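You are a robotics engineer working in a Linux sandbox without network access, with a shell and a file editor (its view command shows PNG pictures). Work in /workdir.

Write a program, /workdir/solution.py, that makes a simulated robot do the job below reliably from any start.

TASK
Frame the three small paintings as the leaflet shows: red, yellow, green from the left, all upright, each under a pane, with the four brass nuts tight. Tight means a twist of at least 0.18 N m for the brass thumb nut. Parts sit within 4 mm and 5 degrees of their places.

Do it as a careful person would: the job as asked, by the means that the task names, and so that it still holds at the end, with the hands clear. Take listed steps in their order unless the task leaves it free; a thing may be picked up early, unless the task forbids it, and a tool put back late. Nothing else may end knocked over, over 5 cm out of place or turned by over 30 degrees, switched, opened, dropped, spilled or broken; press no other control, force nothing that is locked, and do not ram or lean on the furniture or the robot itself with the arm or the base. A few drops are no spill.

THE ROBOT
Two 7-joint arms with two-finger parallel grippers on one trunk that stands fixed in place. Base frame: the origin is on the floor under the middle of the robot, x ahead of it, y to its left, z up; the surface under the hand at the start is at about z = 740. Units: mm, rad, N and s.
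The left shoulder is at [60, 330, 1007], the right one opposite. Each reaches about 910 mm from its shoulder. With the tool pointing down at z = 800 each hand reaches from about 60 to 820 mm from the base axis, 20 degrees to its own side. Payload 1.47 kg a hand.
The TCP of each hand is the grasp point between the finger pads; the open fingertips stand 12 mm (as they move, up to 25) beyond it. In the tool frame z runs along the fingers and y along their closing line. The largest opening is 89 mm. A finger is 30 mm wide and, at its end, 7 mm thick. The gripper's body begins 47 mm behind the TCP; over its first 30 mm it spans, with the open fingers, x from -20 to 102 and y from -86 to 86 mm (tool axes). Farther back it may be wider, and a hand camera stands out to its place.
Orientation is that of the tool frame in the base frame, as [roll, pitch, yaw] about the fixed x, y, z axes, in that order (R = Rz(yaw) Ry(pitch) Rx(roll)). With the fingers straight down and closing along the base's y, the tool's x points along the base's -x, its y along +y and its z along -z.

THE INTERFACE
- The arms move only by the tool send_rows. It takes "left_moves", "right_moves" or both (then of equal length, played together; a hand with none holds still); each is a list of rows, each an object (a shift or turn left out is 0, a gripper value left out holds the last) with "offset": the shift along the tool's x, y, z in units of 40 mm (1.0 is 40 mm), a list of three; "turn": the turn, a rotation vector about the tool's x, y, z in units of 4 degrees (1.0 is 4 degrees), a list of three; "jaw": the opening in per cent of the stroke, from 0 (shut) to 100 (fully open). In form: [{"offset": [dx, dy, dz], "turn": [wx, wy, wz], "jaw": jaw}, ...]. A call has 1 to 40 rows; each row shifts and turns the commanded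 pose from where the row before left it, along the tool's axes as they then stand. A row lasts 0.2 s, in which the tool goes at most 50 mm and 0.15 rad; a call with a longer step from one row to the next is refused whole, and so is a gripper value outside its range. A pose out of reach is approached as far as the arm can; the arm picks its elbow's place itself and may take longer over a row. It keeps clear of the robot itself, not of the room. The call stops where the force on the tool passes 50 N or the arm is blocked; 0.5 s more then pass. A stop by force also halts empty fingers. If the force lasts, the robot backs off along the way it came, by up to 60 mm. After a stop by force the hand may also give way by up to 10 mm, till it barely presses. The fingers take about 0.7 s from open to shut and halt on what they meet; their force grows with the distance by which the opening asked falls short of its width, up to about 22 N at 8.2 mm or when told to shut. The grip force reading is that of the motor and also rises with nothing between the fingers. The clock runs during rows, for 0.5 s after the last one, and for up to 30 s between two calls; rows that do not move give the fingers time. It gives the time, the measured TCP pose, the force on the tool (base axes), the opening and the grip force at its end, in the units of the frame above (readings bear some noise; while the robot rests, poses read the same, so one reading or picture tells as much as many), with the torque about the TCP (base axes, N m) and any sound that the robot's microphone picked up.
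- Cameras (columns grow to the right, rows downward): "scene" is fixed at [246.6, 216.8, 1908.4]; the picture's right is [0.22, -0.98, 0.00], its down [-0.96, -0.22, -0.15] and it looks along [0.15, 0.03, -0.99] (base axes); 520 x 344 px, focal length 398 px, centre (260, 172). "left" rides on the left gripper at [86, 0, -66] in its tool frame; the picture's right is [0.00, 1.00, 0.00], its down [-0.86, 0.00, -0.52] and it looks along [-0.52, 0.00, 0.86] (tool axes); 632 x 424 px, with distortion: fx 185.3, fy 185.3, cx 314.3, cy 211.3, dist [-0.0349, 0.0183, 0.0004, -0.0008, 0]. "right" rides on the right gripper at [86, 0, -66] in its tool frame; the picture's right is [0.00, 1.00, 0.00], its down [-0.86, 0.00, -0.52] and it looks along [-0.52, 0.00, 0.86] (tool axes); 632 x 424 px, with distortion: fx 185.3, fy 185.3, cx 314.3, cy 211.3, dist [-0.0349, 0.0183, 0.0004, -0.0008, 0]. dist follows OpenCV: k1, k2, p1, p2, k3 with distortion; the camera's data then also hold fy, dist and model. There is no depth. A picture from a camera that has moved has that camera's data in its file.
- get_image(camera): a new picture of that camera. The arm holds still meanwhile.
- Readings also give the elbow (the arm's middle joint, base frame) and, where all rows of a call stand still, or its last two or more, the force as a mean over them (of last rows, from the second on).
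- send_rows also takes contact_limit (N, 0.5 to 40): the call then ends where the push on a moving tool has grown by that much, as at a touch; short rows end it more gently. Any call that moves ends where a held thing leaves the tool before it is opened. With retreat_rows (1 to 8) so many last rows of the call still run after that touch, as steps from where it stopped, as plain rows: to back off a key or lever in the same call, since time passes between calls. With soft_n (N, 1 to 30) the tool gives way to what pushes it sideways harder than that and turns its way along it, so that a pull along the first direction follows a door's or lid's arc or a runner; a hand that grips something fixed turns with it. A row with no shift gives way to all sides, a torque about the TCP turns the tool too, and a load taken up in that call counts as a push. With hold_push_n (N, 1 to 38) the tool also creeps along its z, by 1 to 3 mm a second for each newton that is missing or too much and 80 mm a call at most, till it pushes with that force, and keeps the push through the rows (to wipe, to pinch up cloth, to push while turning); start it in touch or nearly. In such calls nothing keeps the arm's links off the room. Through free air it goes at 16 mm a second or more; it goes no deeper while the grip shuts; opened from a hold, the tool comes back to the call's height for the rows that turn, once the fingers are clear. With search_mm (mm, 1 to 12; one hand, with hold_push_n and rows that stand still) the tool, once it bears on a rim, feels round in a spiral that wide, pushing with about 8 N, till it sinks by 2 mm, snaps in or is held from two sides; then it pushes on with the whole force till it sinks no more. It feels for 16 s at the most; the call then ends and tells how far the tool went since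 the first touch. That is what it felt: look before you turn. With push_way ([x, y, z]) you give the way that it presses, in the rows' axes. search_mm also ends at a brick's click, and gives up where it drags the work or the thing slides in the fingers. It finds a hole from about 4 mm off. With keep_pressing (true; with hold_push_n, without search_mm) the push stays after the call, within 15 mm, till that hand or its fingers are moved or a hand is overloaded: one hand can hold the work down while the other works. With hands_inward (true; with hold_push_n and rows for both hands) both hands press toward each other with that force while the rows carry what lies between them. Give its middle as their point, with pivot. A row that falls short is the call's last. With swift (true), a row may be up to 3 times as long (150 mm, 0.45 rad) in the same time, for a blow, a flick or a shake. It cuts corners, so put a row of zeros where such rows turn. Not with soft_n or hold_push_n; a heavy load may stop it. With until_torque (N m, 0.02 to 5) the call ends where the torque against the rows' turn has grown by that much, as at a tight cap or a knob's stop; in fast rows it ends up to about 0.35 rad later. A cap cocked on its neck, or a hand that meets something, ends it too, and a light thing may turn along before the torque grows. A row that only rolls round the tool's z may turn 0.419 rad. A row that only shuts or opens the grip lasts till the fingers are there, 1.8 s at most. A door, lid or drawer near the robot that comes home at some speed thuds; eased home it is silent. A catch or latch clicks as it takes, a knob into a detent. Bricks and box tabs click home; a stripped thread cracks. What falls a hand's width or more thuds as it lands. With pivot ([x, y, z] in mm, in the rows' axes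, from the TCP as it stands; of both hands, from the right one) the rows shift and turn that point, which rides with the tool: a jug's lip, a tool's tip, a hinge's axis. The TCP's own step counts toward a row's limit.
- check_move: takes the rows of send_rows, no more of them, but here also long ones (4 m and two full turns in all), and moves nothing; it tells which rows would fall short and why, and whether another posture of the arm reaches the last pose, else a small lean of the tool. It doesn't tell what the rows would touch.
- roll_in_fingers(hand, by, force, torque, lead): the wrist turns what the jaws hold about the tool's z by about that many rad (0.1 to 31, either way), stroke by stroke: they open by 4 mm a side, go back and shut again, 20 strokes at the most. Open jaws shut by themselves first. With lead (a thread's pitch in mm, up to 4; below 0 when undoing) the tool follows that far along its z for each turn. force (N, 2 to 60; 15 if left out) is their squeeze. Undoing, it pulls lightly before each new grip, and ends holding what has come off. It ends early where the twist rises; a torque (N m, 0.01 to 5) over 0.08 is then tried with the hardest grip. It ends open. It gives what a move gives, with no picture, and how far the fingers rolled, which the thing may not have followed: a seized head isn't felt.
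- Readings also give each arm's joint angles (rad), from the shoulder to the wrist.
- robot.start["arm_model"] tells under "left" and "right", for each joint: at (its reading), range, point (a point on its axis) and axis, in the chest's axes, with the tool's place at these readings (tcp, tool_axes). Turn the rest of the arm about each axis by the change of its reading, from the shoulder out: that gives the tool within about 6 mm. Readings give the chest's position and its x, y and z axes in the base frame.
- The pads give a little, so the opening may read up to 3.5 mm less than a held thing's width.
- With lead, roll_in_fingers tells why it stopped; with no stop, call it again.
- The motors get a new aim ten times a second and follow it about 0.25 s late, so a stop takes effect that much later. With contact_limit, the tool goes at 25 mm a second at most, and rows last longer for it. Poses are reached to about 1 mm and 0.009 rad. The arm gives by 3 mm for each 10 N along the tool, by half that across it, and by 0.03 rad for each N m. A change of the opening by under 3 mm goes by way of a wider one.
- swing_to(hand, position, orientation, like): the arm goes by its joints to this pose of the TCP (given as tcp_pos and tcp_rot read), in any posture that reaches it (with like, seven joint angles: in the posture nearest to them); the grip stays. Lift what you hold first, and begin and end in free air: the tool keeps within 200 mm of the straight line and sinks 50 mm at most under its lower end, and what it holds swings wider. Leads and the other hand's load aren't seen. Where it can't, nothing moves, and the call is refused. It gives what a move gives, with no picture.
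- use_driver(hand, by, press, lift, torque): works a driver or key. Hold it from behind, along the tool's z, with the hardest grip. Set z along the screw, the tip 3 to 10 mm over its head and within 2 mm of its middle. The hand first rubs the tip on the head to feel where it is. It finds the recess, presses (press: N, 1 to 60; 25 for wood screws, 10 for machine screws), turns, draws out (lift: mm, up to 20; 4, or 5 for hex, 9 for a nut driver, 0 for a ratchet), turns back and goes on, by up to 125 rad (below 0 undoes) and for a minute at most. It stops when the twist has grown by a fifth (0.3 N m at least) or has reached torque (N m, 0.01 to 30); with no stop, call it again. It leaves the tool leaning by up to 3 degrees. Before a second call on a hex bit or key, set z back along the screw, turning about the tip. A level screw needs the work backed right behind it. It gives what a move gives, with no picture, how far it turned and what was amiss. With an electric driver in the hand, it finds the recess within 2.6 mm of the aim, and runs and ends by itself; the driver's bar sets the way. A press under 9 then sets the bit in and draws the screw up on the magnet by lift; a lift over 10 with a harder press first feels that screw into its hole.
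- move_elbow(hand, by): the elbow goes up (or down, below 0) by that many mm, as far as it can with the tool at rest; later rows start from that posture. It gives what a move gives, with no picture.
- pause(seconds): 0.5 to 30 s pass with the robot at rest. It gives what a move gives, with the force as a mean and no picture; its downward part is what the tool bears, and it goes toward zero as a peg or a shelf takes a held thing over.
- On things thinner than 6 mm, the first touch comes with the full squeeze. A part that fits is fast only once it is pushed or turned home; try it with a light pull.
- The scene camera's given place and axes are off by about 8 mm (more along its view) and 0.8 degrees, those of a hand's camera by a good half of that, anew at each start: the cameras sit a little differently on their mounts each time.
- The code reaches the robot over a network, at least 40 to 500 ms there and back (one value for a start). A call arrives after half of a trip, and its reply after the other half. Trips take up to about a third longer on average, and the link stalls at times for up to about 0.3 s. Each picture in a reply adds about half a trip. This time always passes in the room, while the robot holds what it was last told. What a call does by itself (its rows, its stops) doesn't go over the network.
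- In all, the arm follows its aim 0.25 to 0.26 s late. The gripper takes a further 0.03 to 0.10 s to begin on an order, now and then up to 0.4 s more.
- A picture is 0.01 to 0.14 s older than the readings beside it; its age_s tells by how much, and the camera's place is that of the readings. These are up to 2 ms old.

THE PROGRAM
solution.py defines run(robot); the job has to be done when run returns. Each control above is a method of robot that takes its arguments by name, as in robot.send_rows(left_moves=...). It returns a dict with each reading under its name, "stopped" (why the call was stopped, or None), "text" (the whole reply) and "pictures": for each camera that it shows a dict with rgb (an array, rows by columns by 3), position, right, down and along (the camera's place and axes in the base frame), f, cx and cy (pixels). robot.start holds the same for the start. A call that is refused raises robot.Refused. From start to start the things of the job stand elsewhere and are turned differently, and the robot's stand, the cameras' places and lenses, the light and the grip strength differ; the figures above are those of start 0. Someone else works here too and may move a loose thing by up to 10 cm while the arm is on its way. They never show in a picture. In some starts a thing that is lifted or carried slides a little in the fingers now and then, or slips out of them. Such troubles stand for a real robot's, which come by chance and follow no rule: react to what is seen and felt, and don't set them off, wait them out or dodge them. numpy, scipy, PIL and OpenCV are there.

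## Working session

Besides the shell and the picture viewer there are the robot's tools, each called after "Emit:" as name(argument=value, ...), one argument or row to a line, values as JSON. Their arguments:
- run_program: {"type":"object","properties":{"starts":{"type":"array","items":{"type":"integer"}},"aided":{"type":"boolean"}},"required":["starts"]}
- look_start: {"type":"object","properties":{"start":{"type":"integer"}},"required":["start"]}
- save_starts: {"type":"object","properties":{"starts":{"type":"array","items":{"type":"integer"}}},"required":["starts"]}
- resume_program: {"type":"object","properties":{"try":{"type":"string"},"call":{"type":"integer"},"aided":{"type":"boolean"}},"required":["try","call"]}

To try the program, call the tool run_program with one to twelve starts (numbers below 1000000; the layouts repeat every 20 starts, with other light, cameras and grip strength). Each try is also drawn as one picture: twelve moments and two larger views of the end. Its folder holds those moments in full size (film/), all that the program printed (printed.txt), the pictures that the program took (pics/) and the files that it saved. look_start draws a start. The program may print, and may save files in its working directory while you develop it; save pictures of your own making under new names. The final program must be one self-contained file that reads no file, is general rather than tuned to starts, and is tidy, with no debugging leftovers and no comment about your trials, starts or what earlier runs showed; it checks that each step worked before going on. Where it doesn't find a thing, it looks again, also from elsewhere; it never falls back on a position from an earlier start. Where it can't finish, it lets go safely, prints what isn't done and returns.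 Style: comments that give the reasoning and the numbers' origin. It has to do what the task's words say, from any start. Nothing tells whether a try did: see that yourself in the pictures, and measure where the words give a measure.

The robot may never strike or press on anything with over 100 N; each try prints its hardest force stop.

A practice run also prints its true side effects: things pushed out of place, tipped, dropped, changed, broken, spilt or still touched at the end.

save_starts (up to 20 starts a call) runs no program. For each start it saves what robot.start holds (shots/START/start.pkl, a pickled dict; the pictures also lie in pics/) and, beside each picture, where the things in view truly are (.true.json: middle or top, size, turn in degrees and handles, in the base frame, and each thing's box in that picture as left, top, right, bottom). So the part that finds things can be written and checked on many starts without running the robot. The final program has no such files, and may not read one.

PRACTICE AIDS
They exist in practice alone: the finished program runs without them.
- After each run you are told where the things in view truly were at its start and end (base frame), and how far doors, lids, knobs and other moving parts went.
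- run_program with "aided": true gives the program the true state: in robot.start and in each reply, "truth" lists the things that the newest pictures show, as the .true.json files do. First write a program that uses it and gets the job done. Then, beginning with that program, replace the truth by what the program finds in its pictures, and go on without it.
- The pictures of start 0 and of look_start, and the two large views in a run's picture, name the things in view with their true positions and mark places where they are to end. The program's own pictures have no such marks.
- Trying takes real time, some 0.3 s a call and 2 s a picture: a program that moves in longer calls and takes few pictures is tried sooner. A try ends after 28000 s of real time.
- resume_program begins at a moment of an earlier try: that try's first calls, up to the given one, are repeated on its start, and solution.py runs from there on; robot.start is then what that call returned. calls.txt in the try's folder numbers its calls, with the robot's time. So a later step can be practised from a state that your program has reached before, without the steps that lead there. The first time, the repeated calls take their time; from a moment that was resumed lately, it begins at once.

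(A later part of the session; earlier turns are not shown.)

```bash
cd /workdir && ls && wc -l src/* dev/*.py
```

```text
dev
pics
runs
shots
solution.py
src
start0
view
   100 src/a_geo.py
   189 src/b_shapes.py
   237 src/c_vision.py
   138 src/d_search.py
   207 src/e_hand.py
   346 src/f_room.py
   379 src/g_scout.py
   361 src/h_job.py
    47 dev/armlib.py
     9 dev/build.py
    21 dev/cam0.py
    29 dev/col.py
    73 dev/collect.py
     8 dev/data.py
     5 dev/ed.py
    86 dev/exp10.py
    33 dev/exp15.py
   109 dev/exp9.py
    59 dev/geo1.py
    33 dev/geo2.py
    49 dev/geo3.py
    16 dev/geo4.py
   118 dev/hook.py
    19 dev/lay.py
    25 dev/lg.py
    50 dev/mock.py
    29 dev/n1.py
    18 dev/n2.py
    24 dev/n3.py
    15 dev/nuts.py
    19 dev/o1.py
    17 dev/o2.py
    24 dev/o3.py
    28 dev/off.py
    10 dev/slips.py
    14 dev/t1.py
     7 dev/t2.py
    16 dev/t3.py
     7 dev/t4.py
    32 dev/t5.py
     7 dev/t6.py
    25 dev/t7.py
    23 dev/t8.py
    16 dev/t9.py
    25 dev/tile.py
    64 dev/torture.py
    17 dev/tr.py
    20 dev/u1.py
    17 dev/u2.py
    25 dev/u3.py
    16 dev/u4.py
    24 dev/u5.py
    11 dev/u6.py
    13 dev/u7.py
    17 dev/u8.py
     7 dev/v1.py
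    14 dev/v2.py
    12 dev/v3.py
    20 dev/v4.py
    41 dev/vt.py
    18 dev/w1.py
  3438 total
```

```bash
cd /workdir && cat src/a*.py src/b*.py
```

```text
import functools
import itertools

import cv2
import numpy as np
from scipy.spatial.transform import Rotation

TABLE = 740.0                # height of the table; the frame's own height is measured
UP = np.array([0.0, 0.0, 1.0])
DOWN = np.diag([-1.0, 1.0, -1.0, 1.0])     # tool pointing down, camera towards -x


class Trouble(Exception):
    """A step did not work; the text says which."""


# ---------------------------------------------------------------------------
# Poses: 4 x 4 matrices in mm; angles in degrees
# ---------------------------------------------------------------------------

def pose(place=(0, 0, 0), yaw=0.0, tilt=(0, 0, 0)):
    """Turned by yaw about z, then by the rotation vector tilt, then put at place."""
    c, s = np.cos(np.radians(yaw)), np.sin(np.radians(yaw))
    result = np.eye(4)
    result[:3, :3] = cv2.Rodrigues(np.radians(tilt))[0] @ [[c, -s, 0], [s, c, 0], [0, 0, 1]]
    result[:3, 3] = place
    return result


def inverse(matrix):
    return np.linalg.inv(matrix)


def apply(matrix, points):
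    return np.asarray(points, float) @ matrix[:3, :3].T + matrix[:3, 3]


def relative(matrix, points):
    """Points in the axes of a pose."""
    return (np.asarray(points, float) - matrix[:3, 3]) @ matrix[:3, :3]


def turn_of(matrix):
    return np.degrees(Rotation.from_matrix(matrix[:3, :3]).as_rotvec())


def tilt_of(matrix):
    """The rotation vector that leans the upright onto the pose's z axis."""
    axis = np.array([-matrix[1, 2], matrix[0, 2], 0.0])
    size = np.linalg.norm(axis)
    return axis * np.degrees(np.arctan2(size, matrix[2, 2])) / max(size, 1e-9)


def yaw_of(matrix):
    return np.degrees(np.arctan2(matrix[1, 0] - matrix[0, 1], matrix[0, 0] + matrix[1, 1]))


def lean_of(matrix):
    return np.degrees(np.arccos(np.clip(matrix[2, 2], -1, 1)))


def apart(a, b):
    """Level distance between two poses."""
    return np.linalg.norm(a[:2, 3] - b[:2, 3])


def unit(vectors):
    return vectors / np.maximum(np.linalg.norm(vectors, axis=-1, keepdims=True), 1e-9)


def ramp(value, zero, one):
    return np.clip((value - zero) / (one - zero), 0, 1)


def box(length, width, bottom, top, x=0.0, y=0.0):
    return np.array([[x - length / 2, y - width / 2, bottom], [x + length / 2, y + width / 2, top]])


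def corners(where, solid):
    return apply(where, list(itertools.product(*solid.T)))


def clearance(points, where, solids):
    """The least distance of the points from boxes; below zero by as much as one lies under a box's top."""
    local = relative(where, points)[:, None]
    low, high = np.reshape(solids, (-1, 2, 3)).transpose(1, 0, 2)
    outside = np.linalg.norm(np.maximum(np.maximum(low - local, local - high), 0), axis=2)
    return np.where(outside > 0, outside, local[..., 2] - high[:, 2]).min()


def rays_hit(eye, points, boxes, reach):
    """Which rays from eye through points meet a box within reach times the point's distance."""
    way = points - eye
    way = np.where(abs(way) < 1e-9, 1e-9, way)
    hit = np.zeros(len(points), bool)
    for low, high in boxes:
        a, b = (low - eye) / way, (high - eye) / way
        enter, leave = np.minimum(a, b).max(1), np.maximum(a, b).min(1)
        hit |= (enter < leave) & (enter < reach) & (leave > 0)
    return hit
# ---------------------------------------------------------------------------
# The parts. Each has its origin in the middle of its underside. Sizes were
# measured with the hand cameras; every fit of the kit has 1 mm of play.
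# ---------------------------------------------------------------------------

PITCH = 82.0                 # between pockets, and between the mount's windows
STUDS = [(x, y) for x in (-133.0, 133.0) for y in (-60.0, 60.0)]
POCKET_FLOOR, FRAME_TOP, MOUNT_TOP, RAIL_TOP, STUD_TOP = 14.0, 24.0, 28.0, 42.0, 50.0
# The frame back as boxes: its floor, the walls along and between the pockets, and the studs.
# Those are made thick, so that none passes between the points that stand for a finger.
FRAME_SOLIDS = ([box(290, 144, 0, POCKET_FLOOR)] + [box(290, 33, 0, FRAME_TOP, 0, y) for y in (-55.5, 55.5)]
                + [box(width, 78, 0, FRAME_TOP, x) for x, width in ((-127, 36), (-41, 28), (41, 28), (127, 36))]
                + [box(12, 12, 0, STUD_TOP, x, y) for x, y in STUDS])
# The leaflet is an A3 card that leans back; its origin is the middle of its foot. The box is
# 10 mm too large each way, and thick enough to take in the stand behind the card.
LEAFLET, LEAFLET_LEAN = box(60, 440, -10, 307, x=30), 30.0

# How an edge of each material shows: weights on log (R, G, B), and by how much that sum is
# at least higher on the material than on what may lie behind it. Brass is yellow, or glares white.
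# A pane is clear; only its side faces show, as teal lines.
CONTRAST = {'dark': [((0, -1.5, 1), 0.15)], 'ivory': [((0, 0, 1), 0.12)], 'print': [((0, 0, -1), 0.30)],
            'wood': [((1, -1, 0), 0.10)], 'brass': [((0, 1, -1), 0.25), ((1, 0, 0), 0.35)],
            'bore': [((0, 1, 0), 0.25)], 'crease': [((1, 0, 0), 0.15)],
            'seam': [((-1, 0, 0), 0.08)], 'teal': [((-1, 1, 0), 0.015)]}
LINES = 'seam', 'teal'       # these show as thin lines, the others as steps


class Edges:
    """Points on edges of one material, with the edge's direction and its two faces' normals."""

    def __init__(self, material, samples, solids=()):
        self.material, self.solids = material, solids
        self.point, self.along, self.face, self.other = (np.array(a, float) for a in zip(*samples))

    def shifted(self, by):
        return Edges(self.material, zip(self.point + by, self.along, self.face, self.other))


def rectangle(length, width, z, x=0.0, face=1, hollow=False, step=5.0):
    """Samples round the rim of a top (face 1) or underside (-1), short of the corners."""
    for axis, sign in itertools.product((0, 1), (-1, 1)):
        normal, along = np.eye(3)[axis] * sign, np.eye(3)[1 - axis]
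        half, span = (length, width)[axis] / 2, (length, width)[1 - axis] / 2 - 2.5
        for t in np.linspace(-span, span, max(5, int(2 * span / step))):
            yield normal * half + along * t + (x, 0, z), along, face * UP, -normal if hollow else normal


def circle(radius, z, x=0.0, face=1, hollow=False, count=16):
    for angle in np.arange(count) * 2 * np.pi / count:
        normal = np.array([np.cos(angle), np.sin(angle), 0])
        yield normal * radius + (x, 0, z), np.cross(UP, normal), face * UP, -normal if hollow else normal


def cylinder_side(radius, heights, count=24):
    """Lines up a cylinder's side; in each view two of them are its outline."""
    half = pose(yaw=180 / count)[:3, :3]
    for z in heights:
        for point, _, _, normal in circle(radius, z, count=count):
            yield point, UP, half @ normal, half.T @ normal


def block(solid):
    """Samples on the twelve edges of a box that is centred on the z axis."""
    (_, _, bottom), (x, y, top) = solid
    yield from rectangle(2 * x, 2 * y, top)
    yield from rectangle(2 * x, 2 * y, bottom, face=-1)
    for i, j, z in itertools.product((-1, 1), (-1, 1), np.linspace(bottom + 2, top - 2, 2)):
        yield (i * x, j * y, z), UP, (i, 0, 0), (0, j, 0)


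def stud_edges(bottom):
    """A stud as far as it stands out above the given height, up to where its point tapers."""
    top = STUD_TOP - 1.8
    return Edges('brass', [*circle(2.9, top), *cylinder_side(2.9, np.arange(top - 0.7, bottom + 1, -1.5))])


class Shape:
    """What is known of a kind of part.

    edges   what a pose is fitted to
    colour, stencil   the map and the pattern (+1 on the part, -1 off it) that it is searched with
    turns   the yaws that leave it the same
    holds   ways to grip it: (x, y, yaw of the tool, width)
    depth   how far below its top the fingertips go
    """

    def __init__(self, name, size, edges, colour, stencil, turns=(0, 180), holds=(), depth=0.0):
        self.name, self.size, self.edges = name, np.array(size, float), edges
        self.colour, self.stencil = colour, stencil
        self.turns, self.holds, self.depth = turns, holds, depth
        self.solid, self.middle = box(size[0], size[1], 0, size[2]), pose(size[2] / 2 * UP)
        # What it hides of other things, with a margin for its pose: a pane, only what is in line with its sides.
        self.blinds = [self.solid + [[-2], [2]]]
        if colour == 'teal':
            self.blinds = [box(*blind) for k in (-1, 1) for blind in ((7, 83, -1, 5, 26 * k), (59, 7, -1, 5, 0, 38 * k))]
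        # The points that it can stand on.
        self.hull = np.vstack([e.point for e in edges]) if colour == 'brass' else corners(np.eye(4), self.solid)
        # A rail's edges are best seen from both its long sides, and the others' from both their ends.
        self.view_yaw = 0 if colour == 'wood' else 90
        # The stencil's score that is worth a close look, and the share of the edges that must be found then.
        # A chair or the table's edge gives a rail up to a half of both, a tray's blocks a pane nearly as much.
        self.likely, self.least = {'wood': (0.6, 0.6), 'teal': (0.48, 0.55)}.get(colour, (0.3, 0.45))
        # About how high its top is, on the table, a tray or a tray's blocks.
        self.height = TABLE + (11 if colour == 'teal' else 17)


def within(x, y, length, width):
    return (abs(x) <= length / 2) & (abs(y) <= width / 2)


def in_windows(x, y, length, width):
    return sum(within(x - k * PITCH, y, length, width) for k in (-1, 0, 1)) > 0


def patch(length, width):
    """A filled oblong in a clear border, whose ends count as much as its sides."""
    return lambda x, y: (1.0 * within(x, y, length - 4, width - 4)
                         - within(x, abs(y) - width / 2 - 7, length, 8) / length * width
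                         - within(abs(x) - length / 2 - 7, y, 8, width))


def frame_shape():
    # Pockets 54 x 78, joined by a channel 28 wide that breaks their long sides.
    pockets = [[s for s in rectangle(54, 78, FRAME_TOP, k * PITCH, hollow=True) if abs(s[0][1]) > 16]
               for k in (-1, 0, 1)]
    edges = [Edges('dark', samples) for samples in (rectangle(290, 144, FRAME_TOP), *pockets)]
    return Shape('frame back', (290, 144, FRAME_TOP), edges, 'dark',
                 lambda x, y: (1.0 * (within(x, y, 286, 140) & ~in_windows(x, y, 58, 82) & (abs(y) > 16))
                               - in_windows(x, y, 48, 72) - (within(x, y, 322, 176) & ~within(x, y, 302, 156))),
                 holds=[(k * PITCH, y, 0, 33) for k in (-1, 0, 1) for y in (-55.5, 55.5)], depth=7)


def mount_shape():
    windows = [s for k in (-1, 0, 1) for s in rectangle(46, 70, 4, k * PITCH, hollow=True)]
    # The stencil leaves out the border, so that it also fits once the rails cover that.
    return Shape('window mount', (290, 144, 4), [Edges('ivory', [*rectangle(290, 144, 4), *windows])], 'ivory',
                 lambda x, y: 1.0 * (within(x, y, 238, 92) & ~in_windows(x, y, 50, 74)) - in_windows(x, y, 42, 66),
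                 holds=[(x, y, 90, 36) for y in (0, -15, 15) for x in (-41, 41)], depth=4.8)


# A pad begins 3 mm above the fingertip, so a plate must be gripped deeper than that.
PLATE_HOLDS = [(0, y, 90, 52) for y in (0, -10, 10, -20, 20)] + [(x, 0, 0, 76) for x in (0, -10, 10)]


def painting_shape(colour):
    # The print inside the white border shows from every side and on every ground.
    edges = Edges('print', rectangle(47.8, 71.8, 6, step=3))
    return Shape(colour + ' painting', (52, 76, 6), [edges], colour, patch(48, 72), (0,), PLATE_HOLDS, 4.2)


def pane_shape():
    return Shape('pane', (52, 76, 4), [Edges('teal', rectangle(52, 76, 2, step=3))], 'teal',
                 lambda x, y: (1.0 * (within(x, y, 54, 78) & ~within(x, y, 49, 73))
                               - (within(x, y, 42, 66) | within(x, y, 70, 94) & ~within(x, y, 62, 86))),
                 holds=PLATE_HOLDS, depth=4.2)


def rail_shape(name, length, hole, tongue, holds):
    """Rails meet in half laps: tongues 25 long and 7 thick, below (0) or on top (7)."""
    slab, body = box(length, 24, tongue, tongue + 7), box(length - 50, 24, 7 - tongue, 14 - tongue)
    outline = [s for solid in (slab, body) for s in block(solid)
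               if s[0][2] != 7 or abs(s[0][0]) > length / 2 - 24]
    holes = [s for x in (-hole, hole) for s in circle(4, tongue + 7, x, hollow=True)]
    # The outline hardly changes as a rail rolls; the crease between its lit top and its dim side does.
    creases = [s for s in rectangle(length - 50 * (tongue == 0), 24, 14) if s[3][1]]
    edges = [Edges('wood', outline, (slab, body)), Edges('bore', holes), Edges('crease', creases)]
    if tongue:
        # A dark groove across the top marks where a tongue begins, whatever lies behind the rail.
        edges.append(Edges('seam', [s for s in rectangle(length - 50, 24, 14, step=2) if s[3][0]]))
    return Shape(name, (length, 24, 14), edges, 'wood', patch(length, 26),
                 holds=[(x, 0, 0, 24) for x in holds], depth=10.5)


def nut_shape():
    """A knurled head 10 high on a collar 4 high."""
    head = [*circle(12.2, 13.9, count=24), *circle(12.8, 4, face=-1, count=24), *cylinder_side(12.6, (6, 9, 12))]
    disc = [box(24, 9, 4, 14), box(9, 24, 4, 14), box(18, 18, 4, 14)]
    edges = [Edges('brass', head, [box(13, 13, 0, 3)]), Edges('brass', circle(9.2, 0, face=-1), disc),
             Edges('bore', [*circle(3.3, 14, hollow=True), *circle(3.3, 0, face=-1, hollow=True)])]
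    # The fingers are wider than a nut, so one that lies against a rail can only be taken off their middle.
    holds = [(0, 0, yaw, 26) for yaw in range(0, 180, 30)] + [(8, 0, 0, 26), (-8, 0, 0, 26), (0, 8, 90, 26), (0, -8, 90, 26)]
    return Shape('nut', (26, 26, 14), edges, 'brass',
                 lambda x, y: 1.0 * (np.hypot(x, y) < 12) - (abs(np.hypot(x, y) - 21) < 3), range(0, 360, 30), holds, 10.5)


FRAME, MOUNT, PANE, NUT = frame_shape(), mount_shape(), pane_shape(), nut_shape()
PAINTINGS = [painting_shape(colour) for colour in ('red', 'yellow', 'green')]
SHORT_RAIL = rail_shape('short rail', 144, 60, 0, (0, -15, 15, -28, 28))
LONG_RAIL = rail_shape('long rail', 290, 133, 7, (-50, 50, -70, 70, -90, 90, 0))
```

```bash
cd /workdir && cat src/c*.py src/d*.py
```

```text
# ---------------------------------------------------------------------------
# Pictures
# ---------------------------------------------------------------------------

def fingertip(width):
    """How far the fingertips stand beyond the TCP: they swing on links 55 mm long."""
    return np.sqrt(55.0 ** 2 - (width / 2 - 8.9) ** 2) - 29.3


CENTRE = 0.3                 # px by which a picture's middle lies before the one that is given (measured)


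class Camera:
    """A hand camera, with what has been learnt about how it really sits."""

    def __init__(self):
        self.correction = np.eye(4)      # in the camera's own axes
        self.offsets = []                # its given place less the one that follows from the tool's reading ...
        self.offset = None               # ... and their median
        self.table = None                # the table's colour in its latest picture that showed enough of it


class View:
    """One picture of a hand camera."""

    def __init__(self, picture, camera, tool, width):
        self.camera, self.lens, self.width = camera, picture, width
        self.given = np.eye(4)
        axes = np.array([picture[k] for k in ('right', 'down', 'along')]).T
        self.given[:3, :3], self.given[:3, 3] = Rotation.from_matrix(axes).as_matrix(), picture['position']
        self.tool = tool
        camera.offsets.append(self.given[:3, 3] - apply(tool, (86.4, 0, -66.4)))
        camera.offset = np.median(camera.offsets, 0)
        # Blurred edges lie where they should if the grey values are raised to 1.5.
        self.image = (np.asarray(picture['rgb'], np.float32)[..., :3] / 255) ** 1.5
        self.free, self.colours = self.not_gripper(), None

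    def maps(self):
        self.colours = self.colours or colour_maps(self)
        return self.colours

    def eye(self):
        """The camera's pose, in the frame of this hand's own readings."""
        eye = self.given @ self.camera.correction
        eye[:3, 3] -= self.camera.offset
        return eye

    def project(self, points):
        local = relative(self.eye(), points)
        flat = (local[..., :2] / np.maximum(local[..., 2:], 1.0)).clip(-2.5, 2.5)
        x, y = flat[..., 0], flat[..., 1]
        k1, k2, p1, p2, k3 = self.lens['dist']
        r2 = x * x + y * y
        radial = 1 + r2 * (k1 + r2 * (k2 + r2 * k3))
        u = x * radial + 2 * p1 * x * y + p2 * (r2 + 2 * x * x)
        v = y * radial + 2 * p2 * x * y + p1 * (r2 + 2 * y * y)
        return np.stack([self.lens['f'] * u + self.lens['cx'] - CENTRE,
                         self.lens['fy'] * v + self.lens['cy'] - CENTRE], -1)

    def not_gripper(self):
        """Mask of the pixels that neither the fingers nor the gripper's body cover."""
        free = np.ones(self.image.shape[:2], np.uint8)
        half, tip = self.width / 2, fingertip(self.width)
        solids = [[(x, side * (half + y), z) for x in (-17, 17)
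                   for y, z in ((0, tip), (9, tip), (0, tip - 48), (24, tip - 36), (50, tip - 70))]
                  for side in (-1, 1)]
        solids.append([(x, y, -43) for x in (-20, 42) for y in (-75, 75)])
        for solid in solids:
            outline = self.project(apply(self.tool, solid))
            cv2.fillConvexPoly(free, cv2.convexHull(outline.round().astype(np.int32)), 0)
        free = cv2.erode(free, np.ones((7, 7), np.uint8), borderType=cv2.BORDER_CONSTANT, borderValue=0)
        return free.astype(np.float32)

    def sees(self, points):
        ahead = relative(self.eye(), points)[..., 2] > 20
        return ahead & (sample(self.free, self.project(points), cv2.INTER_NEAREST) > 0)


def sample(image, pixels, how=cv2.INTER_LINEAR):
    grid = pixels.astype(np.float32).reshape(len(pixels), -1, 2)
    return cv2.remap(image, grid, None, how).reshape(pixels.shape[:-1] + image.shape[2:])


def log_colour(values):
    """Log of the grey values; the small constant quiets the grain in the dark."""
    return np.log(np.maximum(values, 0) + 0.01) / 1.5


def trace(view, edges, where, radius, screens=()):
    """Look for edges up to radius mm beside where they should be, if the part's pose is `where`.

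    Gives, for the points in view: the points, the picture's normals there, the pixels found, and
    which were found at all. screens are (pose, shape) of things that may stand in the way.
    """
    eye = view.eye()[:3, 3]
    local_eye = relative(where, eye)
    sight = unit(local_eye - edges.point)
    facing, other = (sight * edges.face).sum(1), (sight * edges.other).sum(1)
    outward = edges.other
    if edges.material == 'teal':
        keep = abs(other) > 0.12                     # a side face seen edge on has no width
    elif edges.material in ('print', 'bore'):
        keep = facing > 0.2
    elif edges.material == 'seam':
        keep = facing > 0.7                          # a groove shows only from above
    elif edges.material == 'crease':
        keep = (facing > 0.2) & (other > 0.15)
    else:
        keep = (facing > 0.02) != (other > 0.02)     # on the outline one face shows and the other does not
        outward = edges.face + edges.other
        keep &= ~rays_hit(local_eye, edges.point + 0.5 * outward, edges.solids, np.inf)
    if edges.material == 'wood':
        keep &= sight[:, 2] > 0.5                    # at a glancing angle the varnish shows pale grey
    points = apply(where, edges.point)
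    keep &= view.sees(points)
    for screen, shape in screens:
        # A rail does not show against another, and a pane's side would pass for another's: for these
        # edges a screen behind is as bad as one in front.
        alike = shape.colour in {'wood': ('wood', 'brass'), 'bore': ('wood', 'brass'), 'teal': ('teal',)}.get(edges.material, ())
        keep &= ~rays_hit(relative(screen, eye), relative(screen, points), shape.blinds, np.inf if alike else 1)
    if not keep.any():
        return np.zeros((0, 3)), np.zeros((0, 2)), np.zeros((0, 2)), np.zeros(0, bool)
    points, turn = points[keep], where[:3, :3].T
    pixels, along, outward = view.project(points + 0.1 * np.array([0 * points, edges.along[keep], outward[keep]]) @ turn)
    along = unit(along - pixels)
    normal = along[:, ::-1] * (1, -1)
    normal *= np.where((normal * (outward - pixels)).sum(1) < 0, -1, 1)[:, None]

    # Colour profiles across the edge in half pixels, each the mean of three.
    limit = np.clip(radius * view.lens['f'] / np.linalg.norm(points - eye, axis=1), 1.5, 16)
    steps = np.arange(-np.ceil(limit.max()) - 4, np.ceil(limit.max()) + 4.1, 0.5)
    line = pixels[:, None] + normal[:, None] * steps[:, None]
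    colour = sum(sample(view.image, line + k * along[:, None], cv2.INTER_CUBIC) for k in (-1, 0, 1)) / 3
    value = log_colour(colour) @ np.array([np.divide(*way) for way in CONTRAST[edges.material]]).T

    def beside(values, by):
        return np.roll(values, -by, 1)

    if edges.material in LINES:
        value = sum(beside(value[..., 0], by) for by in range(-2, 3)) / 5
        strength = value - (beside(value, -7) + beside(value, 7)) / 2
        contrast = value - np.maximum(beside(value, -7), beside(value, 7))
    else:
        strength = np.linalg.norm(beside(colour, 1) - beside(colour, -1), axis=2)
        contrast = (beside(value, -3) - beside(value, 3)).max(2)
    before, after = beside(strength, -1), beside(strength, 1)
    peak = (strength >= before) & (strength > after) & (contrast > 1) & (abs(steps) <= limit[:, None])
    score = peak * np.sqrt(abs(strength)) * ramp(contrast, 0, 3) / (1 + (steps / limit[:, None]) ** 2)
    best = (np.arange(len(points)), score.argmax(1))
    bend = before[best] - 2 * strength[best] + after[best]
    found = steps[best[1]] + 0.25 * (before[best] - after[best]) / np.minimum(bend, -1e-9)
    good = score[best] > 0
    # It says nothing against a pane if a side that is seen within 20 degrees of edge on does not show.
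    counted = good | (edges.material != 'teal') | (abs(other[keep]) > 0.35)
    return points[counted], normal[counted], (pixels + normal * found[:, None])[counted], good[counted]


def misfit(view, points, normal, found):
    """How many pixels the points lie beside their edges, and how that changes as they move."""
    errors = ((view.project(points + 0.01 * np.eye(4, 3, -1)[:, None]) - found) * normal).sum(2)
    return errors[0], (errors[1:] - errors[0]).T * 100


def leverage(slope, points, about):
    """The change of the misfit with a shift (mm) and turn (degrees) of the points in the axes of `about`."""
    moment = np.cross(points - about[:3, 3], slope)
    return np.hstack([slope @ about[:3, :3], np.radians(moment @ about[:3, :3])])


def nudged(where, step):
    return where @ pose(step[:3], tilt=step[3:])


# How far a pose is believed beforehand: shifts in mm and turns in degrees, in the part's axes.
LOOSE = (10, 10, 6, 15, 15, 10)
LEVEL = (10, 10, 6, 0.01, 0.01, 10)
SLIDING = (10, 10, 0.01, 0.01, 0.01, 10)
SEATED = (1.5, 1.5, 0.5, 0.01, 0.01, 0.5)


class Fit:
    """A pose that is being fitted to edges.

    seen, count, support   how many edge points are in view, how many of them agree, and the share of those
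    """

    def __init__(self, edges, where, belief, screens=()):
        self.edges, self.start, self.belief, self.screens = edges, where, np.array(belief, float), screens
        self.pose, self.seen, self.count, self.support = where, 0, 0, 0.0


def refine(fits, views, radii=(6, 4, 2.5, 1.5, 1.0), camera=None):
    """Move the fits onto the edges in the views, searching ever closer.

    With a camera given, how it sits on the hand is fitted along with them.
    """
    size = 6 * len(fits) + 6
    for radius in radii:
        traces, totals = [], np.zeros(len(fits))
        for (k, fit), view in itertools.product(enumerate(fits), views):
            parts = [trace(view, edges, fit.pose, radius, fit.screens) for edges in fit.edges]
            points, normal, found, good = (np.concatenate(column) for column in zip(*parts))
            totals[k] += len(points)
            if good.any():
                traces.append((k, view, relative(fit.pose, points[good]), normal[good], found[good]))
        for _ in range(3):
            matrix, vector, agreeing = np.zeros((size, size)), np.zeros(size), np.zeros(len(fits))
            for k, view, local, normal, found in traces:
                points = apply(fits[k].pose, local)
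                error, slope = misfit(view, points, normal, found)
                rows = np.zeros((len(points), size))
                rows[:, 6 * k:6 * k + 6] = leverage(slope, points, fits[k].pose)
                if camera:
                    rows[:, -6:] = -leverage(slope, points, view.eye())
                # Each point counts as good to half a pixel; stray ones hardly count.
                weight = 4 / (1 + (error / (0.35 * radius)) ** 2)
                matrix += rows.T @ (rows * weight[:, None])
                vector -= rows.T @ (error * weight)
                agreeing[k] += (abs(error) < 0.7).sum()
            # The mount of a camera is off by some 5 mm and half a degree.
            drift = [inverse(fit.start) @ fit.pose for fit in fits] + [camera.correction if camera else np.eye(4)]
            belief = np.concatenate([fit.belief for fit in fits] + [(5, 5, 5, 0.5, 0.5, 0.5)])
            matrix += np.diag(belief ** -2.0)
            vector -= np.concatenate([np.r_[d[:3, 3], turn_of(d)] for d in drift]) / belief ** 2
            step = np.linalg.solve(matrix, vector)
            for k, fit in enumerate(fits):
                fit.pose = nudged(fit.pose, step[6 * k:6 * k + 6])
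            if camera:
                camera.correction = nudged(camera.correction, step[-6:])
    for fit, seen, count in zip(fits, totals, agreeing):
        fit.seen, fit.count, fit.support = seen, count, count / max(seen, 1)
    return fits[0]


def support(edges, where, view):
    """The share of a part's edge points in one view that lie on edges."""
    return refine([Fit(edges, where, [0.01] * 6)], [view], (1.0,)).support
# ---------------------------------------------------------------------------
# Searching: colour maps, laid out as seen from above, and matched with stencils
# ---------------------------------------------------------------------------

def colour_maps(view):
    """For each material, how much each pixel looks like it (0 to 1).

    Colours are log ratios to the green table's, which takes out the light and the camera's cast.
    """
    logs = log_colour(cv2.GaussianBlur(view.image, (0, 0), 0.6))
    colour = np.dstack([logs[..., 1], logs[..., 0] - logs[..., 1], logs[..., 2] - logs[..., 1]])
    light, red, blue = colour.transpose(2, 0, 1)
    table = (abs((red + blue) / 2 + 0.185) < 0.115) & (abs(red - blue) < 0.45) & (light > -1.15) & (view.free > 0)
    if table.sum() > 4000 or view.camera.table is None:
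        view.camera.table = np.median(colour[table] if table.any() else colour.reshape(-1, 3), 0)
    light, red, blue = (colour - view.camera.table).astype(np.float32).transpose(2, 0, 1)
    grey, warm = (red + blue) / 2, red - blue
    lines = cv2.morphologyEx(-red, cv2.MORPH_TOPHAT, np.ones((11, 11), np.uint8))
    return {
        'table': ramp(abs(grey), 0.07, 0.035) * ramp(abs(warm), 0.2, 0.12) * ramp(light, -0.9, -0.7),
        'dark': ramp(light, -0.15, -0.4) * ramp(grey, 0.04, 0.08) * ramp(warm, 0.25, 0.12),
        'ivory': ramp(light, -0.05, 0.15) * ramp(grey, 0.02, 0.05) * ramp(warm, 0.3, 0.2),
        'wood': ramp(red, 0.2, 0.3) * ramp(red, 0.75, 0.6) * ramp(blue, -0.45, -0.3) * ramp(light, 0.3, 0.1),
        'brass': ramp(blue, -0.3, -0.55) * ramp(red, 0.08, 0.18),
        'red': ramp(red, 0.45, 0.62) * ramp(light, -1.1, -0.9),
        'yellow': ramp(blue, -0.4, -0.7) * ramp(red, 0.0, 0.1) * ramp(red, 0.6, 0.45),
        'green': ramp(red, 0.0, -0.12) * ramp(blue, -0.15, -0.35),
        'teal': ramp(lines, 0.015, 0.06) * ramp(blue, -0.25, -0.1) * ramp(red, 0.25, 0.15),
    }


class Sheet:
    """A piece of a level plane, in square cells, and where the views show them.

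    Left out is what a view shows in front of the leaflet, beyond the rim of the table, or where it
    shows one of the known things (each given by its corners).
    """

    def __init__(self, views, low, high, height, step, leaflet=None, rim=None, known=()):
        self.views, self.step, self.low, self.height = views, step, np.array(low[:2], float), height
        xs, ys = (np.arange(low[i], high[i], step) for i in (0, 1))
        self.points = np.stack(np.broadcast_arrays(xs[:, None], ys[None], height), -1).astype(float)
        self.pixels, self.weights = [view.project(self.points) for view in views], []
        for view in views:
            eye = view.eye()[:3, 3]
            seen = view.sees(self.points)
            if leaflet is not None:
                hidden = rays_hit(relative(leaflet, eye), relative(leaflet, self.points.reshape(-1, 3)), [LEAFLET], 1)
                seen &= ~hidden.reshape(seen.shape)
            if rim is not None:
                seen &= self.shadow(eye, np.c_[rim, np.full(len(rim), TABLE)])
            for points in known:
                seen &= ~self.shadow(eye, points)
            # The nearest, steepest view counts most.
            self.weights.append(seen * ((eye[2] - height) / np.linalg.norm(self.points - eye, axis=2)) ** 8)

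    def shadow(self, eye, points):
        """The cells that are in line with a convex thing, seen from the eye."""
        return self.polygon(eye + (points - eye) * (eye[2] - self.height) / (eye[2] - points[:, 2:]))

    def layers(self, colour):
        return [sample(view.maps()[colour], pixels) * (weight > 0)
                for view, pixels, weight in zip(self.views, self.pixels, self.weights)]

    def blend(self, colour):
        total = sum(layer * weight for layer, weight in zip(self.layers(colour), self.weights))
        return (total / np.maximum(sum(self.weights), 1e-12)).astype(np.float32)

    def cells(self, points):
        """Points as OpenCV wants them for drawing on a layer."""
        return ((np.asarray(points)[:, :2] - self.low) / self.step)[:, ::-1].round().astype(np.int32)

    def at(self, layer, point):
        return layer[tuple(np.clip(self.cells([point])[0, ::-1], 0, np.array(layer.shape) - 1))]

    def polygon(self, points):
        mask = np.zeros(self.points.shape[:2], np.uint8)
        return cv2.fillConvexPoly(mask, cv2.convexHull(self.cells(points)), 1) > 0

    def match(self, layers, stencil, size, yaws):
        """For each cell the best score of the stencil centred there, and the yaw it had.

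        The score is a layer's mean on the stencil's plus side less that on its minus side. The best
        layer counts in full, and a second one that agrees with it adds a little.
        """
        count = int(size / self.step) + 1
        x, y = np.mgrid[-count:count + 1, -count:count + 1] * self.step
        best, best_yaw = np.full(layers[0].shape, -np.inf), np.zeros(layers[0].shape)
        for yaw in yaws:
            c, s = np.cos(np.radians(yaw)), np.sin(np.radians(yaw))
            kernel = stencil(c * x + s * y, c * y - s * x)
            plus, minus = np.maximum(kernel, 0), np.maximum(-kernel, 0)
            kernel = (plus / plus.sum() - minus / max(minus.sum(), 1)).astype(np.float32)
            scores = np.sort([cv2.filter2D(layer.astype(np.float32), -1, kernel, borderType=cv2.BORDER_CONSTANT)
                              for layer in layers], 0)
            score = scores[-1] + 0.3 * np.maximum(scores[-2:-1], 0).sum(0)
            best_yaw[score > best] = yaw
            best = np.maximum(best, score)
        return best, best_yaw


def candidates(shape, sheet, count):
    """The likeliest level poses of a shape on the sheet, best first, with their scores."""
    reach = np.hypot(*shape.size[:2]) / 2
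    # Yaws so close that the corners are at most 2.5 mm, or a fortieth of the length, off.
    yaws = [0] if shape is NUT else np.arange(-90, 90, np.degrees(max(4, reach / 20) / reach))
    # Glare hides a nut or a pane's sides in some views, and the thin lines of two views do not coincide.
    layers = sheet.layers(shape.colour) if shape in (NUT, PANE) else [sheet.blend(shape.colour)]
    score, yaw = sheet.match(layers, shape.stencil, reach + 24, yaws)
    for _ in range(count):
        cell = np.unravel_index(score.argmax(), score.shape)
        where = pose(sheet.points[cell] - shape.size[2] * UP, yaw[cell])
        yield score[cell], where
        score[sheet.polygon(corners(where, shape.solid * (1.6, 1.6, 1)))] = -np.inf


def find_leaflet(views, frame):
    """The leaflet's pose, from its foot: paper behind a line, the table before it and beside it."""
    far = corners(frame, FRAME.solid)[:, 0].max()
    sheet = Sheet(views, (far - 100, -450), (far + 350, 800), TABLE + 4, 2.0)
    paper = sheet.blend('ivory') - sheet.blend('table') - sheet.blend('dark') / 2

    def foot(x, y):
        return (1.0 * within(x - 8, y, 14, 416) - within(x + 8, y, 14, 416)
                - 4.0 * within(x - 6, abs(y) - 232, 12, 24))

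    score, yaw = sheet.match([paper], foot, 250, np.arange(-20, 20.1, 1.0))
    score[sheet.points[..., 0] < far - 30] = -np.inf
    cell = np.unravel_index(score.argmax(), score.shape)
    return pose(sheet.points[cell], yaw[cell]) @ pose(tilt=(0, LEAFLET_LEAN, 0))


def bare_table(sheet):
    """Where some view sees the table itself; specks and scribbles on it are passed over."""
    bare = (np.max(sheet.layers('table'), 0) > 0.5).astype(np.uint8)
    for operation, size in ((cv2.MORPH_OPEN, 2), (cv2.MORPH_CLOSE, 5), (cv2.MORPH_OPEN, 5)):
        bare = cv2.morphologyEx(bare, operation, np.ones((size, size), np.uint8))
    return bare
```

```bash
cd /workdir && cat src/e*.py
```

```text
# ---------------------------------------------------------------------------
# One arm
# ---------------------------------------------------------------------------

STROKE = 88.7
SAFE = TABLE + 70            # nothing on the table is higher than a nut resting on a stud (63)
GUARD = 8.0                  # N at which a move below that height ends: far above the sensor's noise
# From the arm's model: the wrist's bending joint lies behind the TCP and beside the tool's axis.
# Upper arm and forearm are cranked: their lengths from joint to joint, and their cranks in rad.
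WRIST_BACK, WRIST_ASIDE = 247.0, 76.0
UPPER_ARM, FOREARM = (297.7, 0.177), (351.2, 0.223)
REACH = 636.0                # the two are 649 together; the rest is kept to correct with
WRIST_RANGE = 140.0          # the last joint ends at 175, and the elbow's swing takes up to 30 of that


def tool_pose(place, yaw, tilt=(0, 0, 0)):
    """The tool pointing down; at yaw 0 its camera is towards -x, at 180 towards +x."""
    return pose(place, yaw, tilt) @ DOWN


def jaw_row(opening):
    return {'jaw': min(100.0, 100 * opening / STROKE)}


def finger_points(width):
    """Points on the outside of both fingers and their links, in the tool's axes."""
    tip = fingertip(width)
    return np.array([(x, side * (width / 2 + y), tip - back) for side in (-1, 1) for x in (-15, 0, 15)
                     for y, back in ((0, 0), (7, 0), (11, 15), (22, 33), (42, 60))])


def finger_ends(width):
    """The middles of the two fingertips as they come down beside something of this width."""
    return np.array([(0, side * (width / 2 + 10), fingertip(width)) for side in (-1, 1)])


# The camera's housing, the gripper's body, and the wrist, which matters when the tool leans far.
BODY_POINTS = np.array([(x, side * y, z) for side in (-1, 1) for x, y, z in (
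    (104, 24, -47), (104, 24, -90), (45, 70, -90), (-40, 70, -90), (-50, 45, -170), (-120, 45, -WRIST_BACK))])


class Hand:
    """Every move is worked out from the measured pose, so the arm's errors do not add up."""

    def __init__(self, robot, side):
        self.robot, self.side, self.reply = robot, side, robot.start
        self.outward = 1 if side == 'left' else -1
        self.shoulder = np.array(robot.start['chest position']) + (60, 330 * self.outward, 0)
        self.camera = Camera()
        self.part = None         # what it holds ...
        self.grip = None         # ... the way in which it meant to ...
        self.held = None         # ... the part's pose in the tool's axes ...
        self.grip_width = None   # ... and the opening that it read then

    def read(self, name):
        return self.reply[f'{self.side}_{name}']

    def tool(self):
        tool = pose(self.read('tcp_pos'))
        tool[:3, :3] = Rotation.from_euler('xyz', self.read('tcp_rot')).as_matrix()
        return tool

    def bearing(self, tool):
        x, y, _ = apply(tool, (0, 0, -WRIST_BACK)) - self.shoulder
        return np.degrees(np.arctan2(y, x))

    def wrist(self, tool):
        """About how far the last joint is from the middle of its range at this pose."""
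        return (yaw_of(tool @ DOWN) - self.bearing(tool)) % 360 - 180

    def stretch(self, tool):
        """How far the forearm's end must be from the shoulder."""
        way = apply(tool, (0, 0, -WRIST_BACK)) - self.shoulder
        along = way @ tool[:3, 2]
        return np.hypot(np.linalg.norm(way - along * tool[:3, 2]) - WRIST_ASIDE, along)

    def within_reach(self, tool):
        """The same pose, drawn towards the shoulder as far as it takes."""
        inward = unit((self.shoulder - tool[:3, 3]) * (1, 1, 0))
        for _ in range(200):
            if self.stretch(tool) <= REACH:
                break
            tool = pose(4 * inward) @ tool
        return tool

    def outline(self):
        """Points on the gripper and on what it holds, in the tool's axes."""
        points = [finger_points(self.read('width')), BODY_POINTS]
        if self.part:
            points.append(corners(self.held, self.part.shape.solid))
        return np.vstack(points)

    def line(self, start, goal, step=45.0, unwound=None):
        """Poses from start to goal, a row apart. The yaw goes the way that the last joint can."""
        yaws = [self.bearing(tool) + 180 + self.wrist(tool) for tool in (start, goal)]
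        if unwound is not None:
            yaws[0] += 360 * np.round((unwound - self.wrist(start)) / 360)
        ends = np.array([np.r_[tool[:3, 3], yaw, tilt_of(tool @ DOWN)] for tool, yaw in zip((start, goal), yaws)])
        way = ends[1] - ends[0]
        count = int(max(np.linalg.norm(way[:3]) / step, (abs(way[3]) + np.linalg.norm(way[4:])) / 8)) + 1
        return [tool_pose(at[:3], at[3], at[4:]) for at in np.linspace(*ends, count + 1)[1:]]

    def unwound_wrist(self):
        """wrist() as the arm stands; near half a turn only the joint's reading tells which way round it is."""
        wrist, joint = self.wrist(self.tool()), self.outward * np.degrees(self.read('joint angles')[6])
        return wrist + 360 * np.round((joint - wrist) / 360)

    def twist(self):
        """How far the upper arm is rolled out of the upright plane through shoulder and hand."""
        return abs(np.degrees(self.read('joint angles')[2]))

    def untwist(self):
        """Swing the elbow back into that plane; left to drift, it runs the first joint into its stop."""
        tool = self.tool()
        x, y, height = apply(tool, (0, 0, -WRIST_BACK)) - self.shoulder
        out = np.hypot(x, y) - WRIST_ASIDE
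        (upper, upper_bend), (fore, fore_bend) = UPPER_ARM, FOREARM
        span = min(np.hypot(out, height), upper + fore - 1)
        lift = np.arctan2(out, height) - np.arccos((upper ** 2 + span ** 2 - fore ** 2) / (2 * upper * span)) - upper_bend
        bend = np.arccos((span ** 2 - upper ** 2 - fore ** 2) / (2 * upper * fore)) + upper_bend + fore_bend
        roll = self.outward * np.radians(self.unwound_wrist())
        like = [-self.outward * np.arctan2(y, x), lift, 0, bend, 0, np.pi - lift - bend, roll]
        try:
            self.reply = self.robot.swing_to(
                hand=self.side, position=tool[:3, 3].tolist(), like=[float(angle) for angle in like],
                orientation=Rotation.from_matrix(tool[:3, :3]).as_euler('xyz').tolist())
        except self.robot.Refused:
            return               # the next journey tries again from another place
        self.check_hold()

    def send(self, rows, **options):
        """Play rows; tells whether they were stopped."""
        for first in range(0, len(rows), 40):
            self.reply = self.robot.send_rows(**{self.side + '_moves': rows[first:first + 40]}, **options)
            if self.reply['stopped']:
                break
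        self.check_hold()
        return self.reply['stopped']

    def check_hold(self):
        stopped = self.reply['stopped']
        if self.part and ('left the tool' in (stopped or '') or self.read('width') < self.grip_width - 4):
            part, self.part = self.part, None
            part.falls_from(self.tool() @ self.held)
            raise Trouble(f'the {part.shape.name} slipped out of the {self.side} hand')

    def follow(self, path, opening=None, rest=2, **options):
        """Go through poses that should be free. The arm creeps on for a while, hence the rows of rest."""
        rows, last = [], self.tool()
        for tool in path:
            step = inverse(last) @ tool
            rows.append({'offset': (step[:3, 3] / 40).tolist(), 'turn': (turn_of(step) / 4).tolist()})
            last = tool
        if opening is not None:
            rows[0].update(jaw_row(opening))
        if self.send(rows + [{}] * rest, **options):
            raise Trouble(f'the {self.side} hand met something on its way')
        if np.linalg.norm(self.tool()[:3, 3] - last[:3, 3]) > 15:
            raise Trouble(f'the {self.side} hand fell short of where it was sent')

    def go(self, goal, step=45.0, rest=2, **options):
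        self.follow(self.line(self.tool(), goal, step), rest=rest, **options)

    def rise(self, by):
        if by > 0:
            self.go(pose(by * UP) @ self.tool(), step=15.0, rest=0)

    def back_off(self, by):
        self.go(self.tool() @ pose((0, 0, -by)), step=10.0, rest=0)

    def align(self, goal, points, level, height, tries=8, limit=GUARD):
        """Correct until the points (tool axes) are all where they should be, within these two tolerances.

        Each move ends with a new error of its own, so only part of what is left is corrected.
        """
        for attempt in range(tries):
            tool = self.tool()
            miss = apply(goal, points) - apply(tool, points)
            worst = max(np.linalg.norm(miss[:, :2], axis=1).max() / level, abs(miss[:, 2].mean()) / height)
            if worst < 1 + attempt / tries:
                return
            error, gain = inverse(tool) @ goal, 0.9 if abs(miss).max() > 2.5 else 0.65
            self.follow([tool @ pose(gain * error[:3, 3], tilt=gain * turn_of(error))], rest=1, contact_limit=limit)

    def feel(self, way, force):
        """Move by way (base axes) until the push has grown by force; gives how much of it was left."""
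        start, length = self.tool(), np.linalg.norm(way)
        count = int(length / (1.5 if length < 12 else 3.0)) + 1
        self.send([{'offset': (start[:3, :3].T @ way / count / 40).tolist()}] * count, contact_limit=force)
        return length - (self.tool()[:3, 3] - start[:3, 3]) @ way / length

    def jaw(self, opening):
        self.send([jaw_row(opening)])

    def release(self):
        """Open a little: the fingers are still beside the part, and maybe beside others."""
        part, self.part = self.part, None
        part.pose, part.bumps = self.tool() @ self.held, []
        self.jaw(self.grip_width + 12)

    def tips(self, wider=0):
        """The height of the lowest fingertip, as it is or as it would be with a wider opening."""
        return apply(self.tool(), finger_points(self.read('width') + wider))[:, 2].min()

    def view(self):
        picture = self.robot.get_image(camera=self.side)['pictures'][self.side]
        return View(picture, self.camera, self.tool(), self.read('width'))
```

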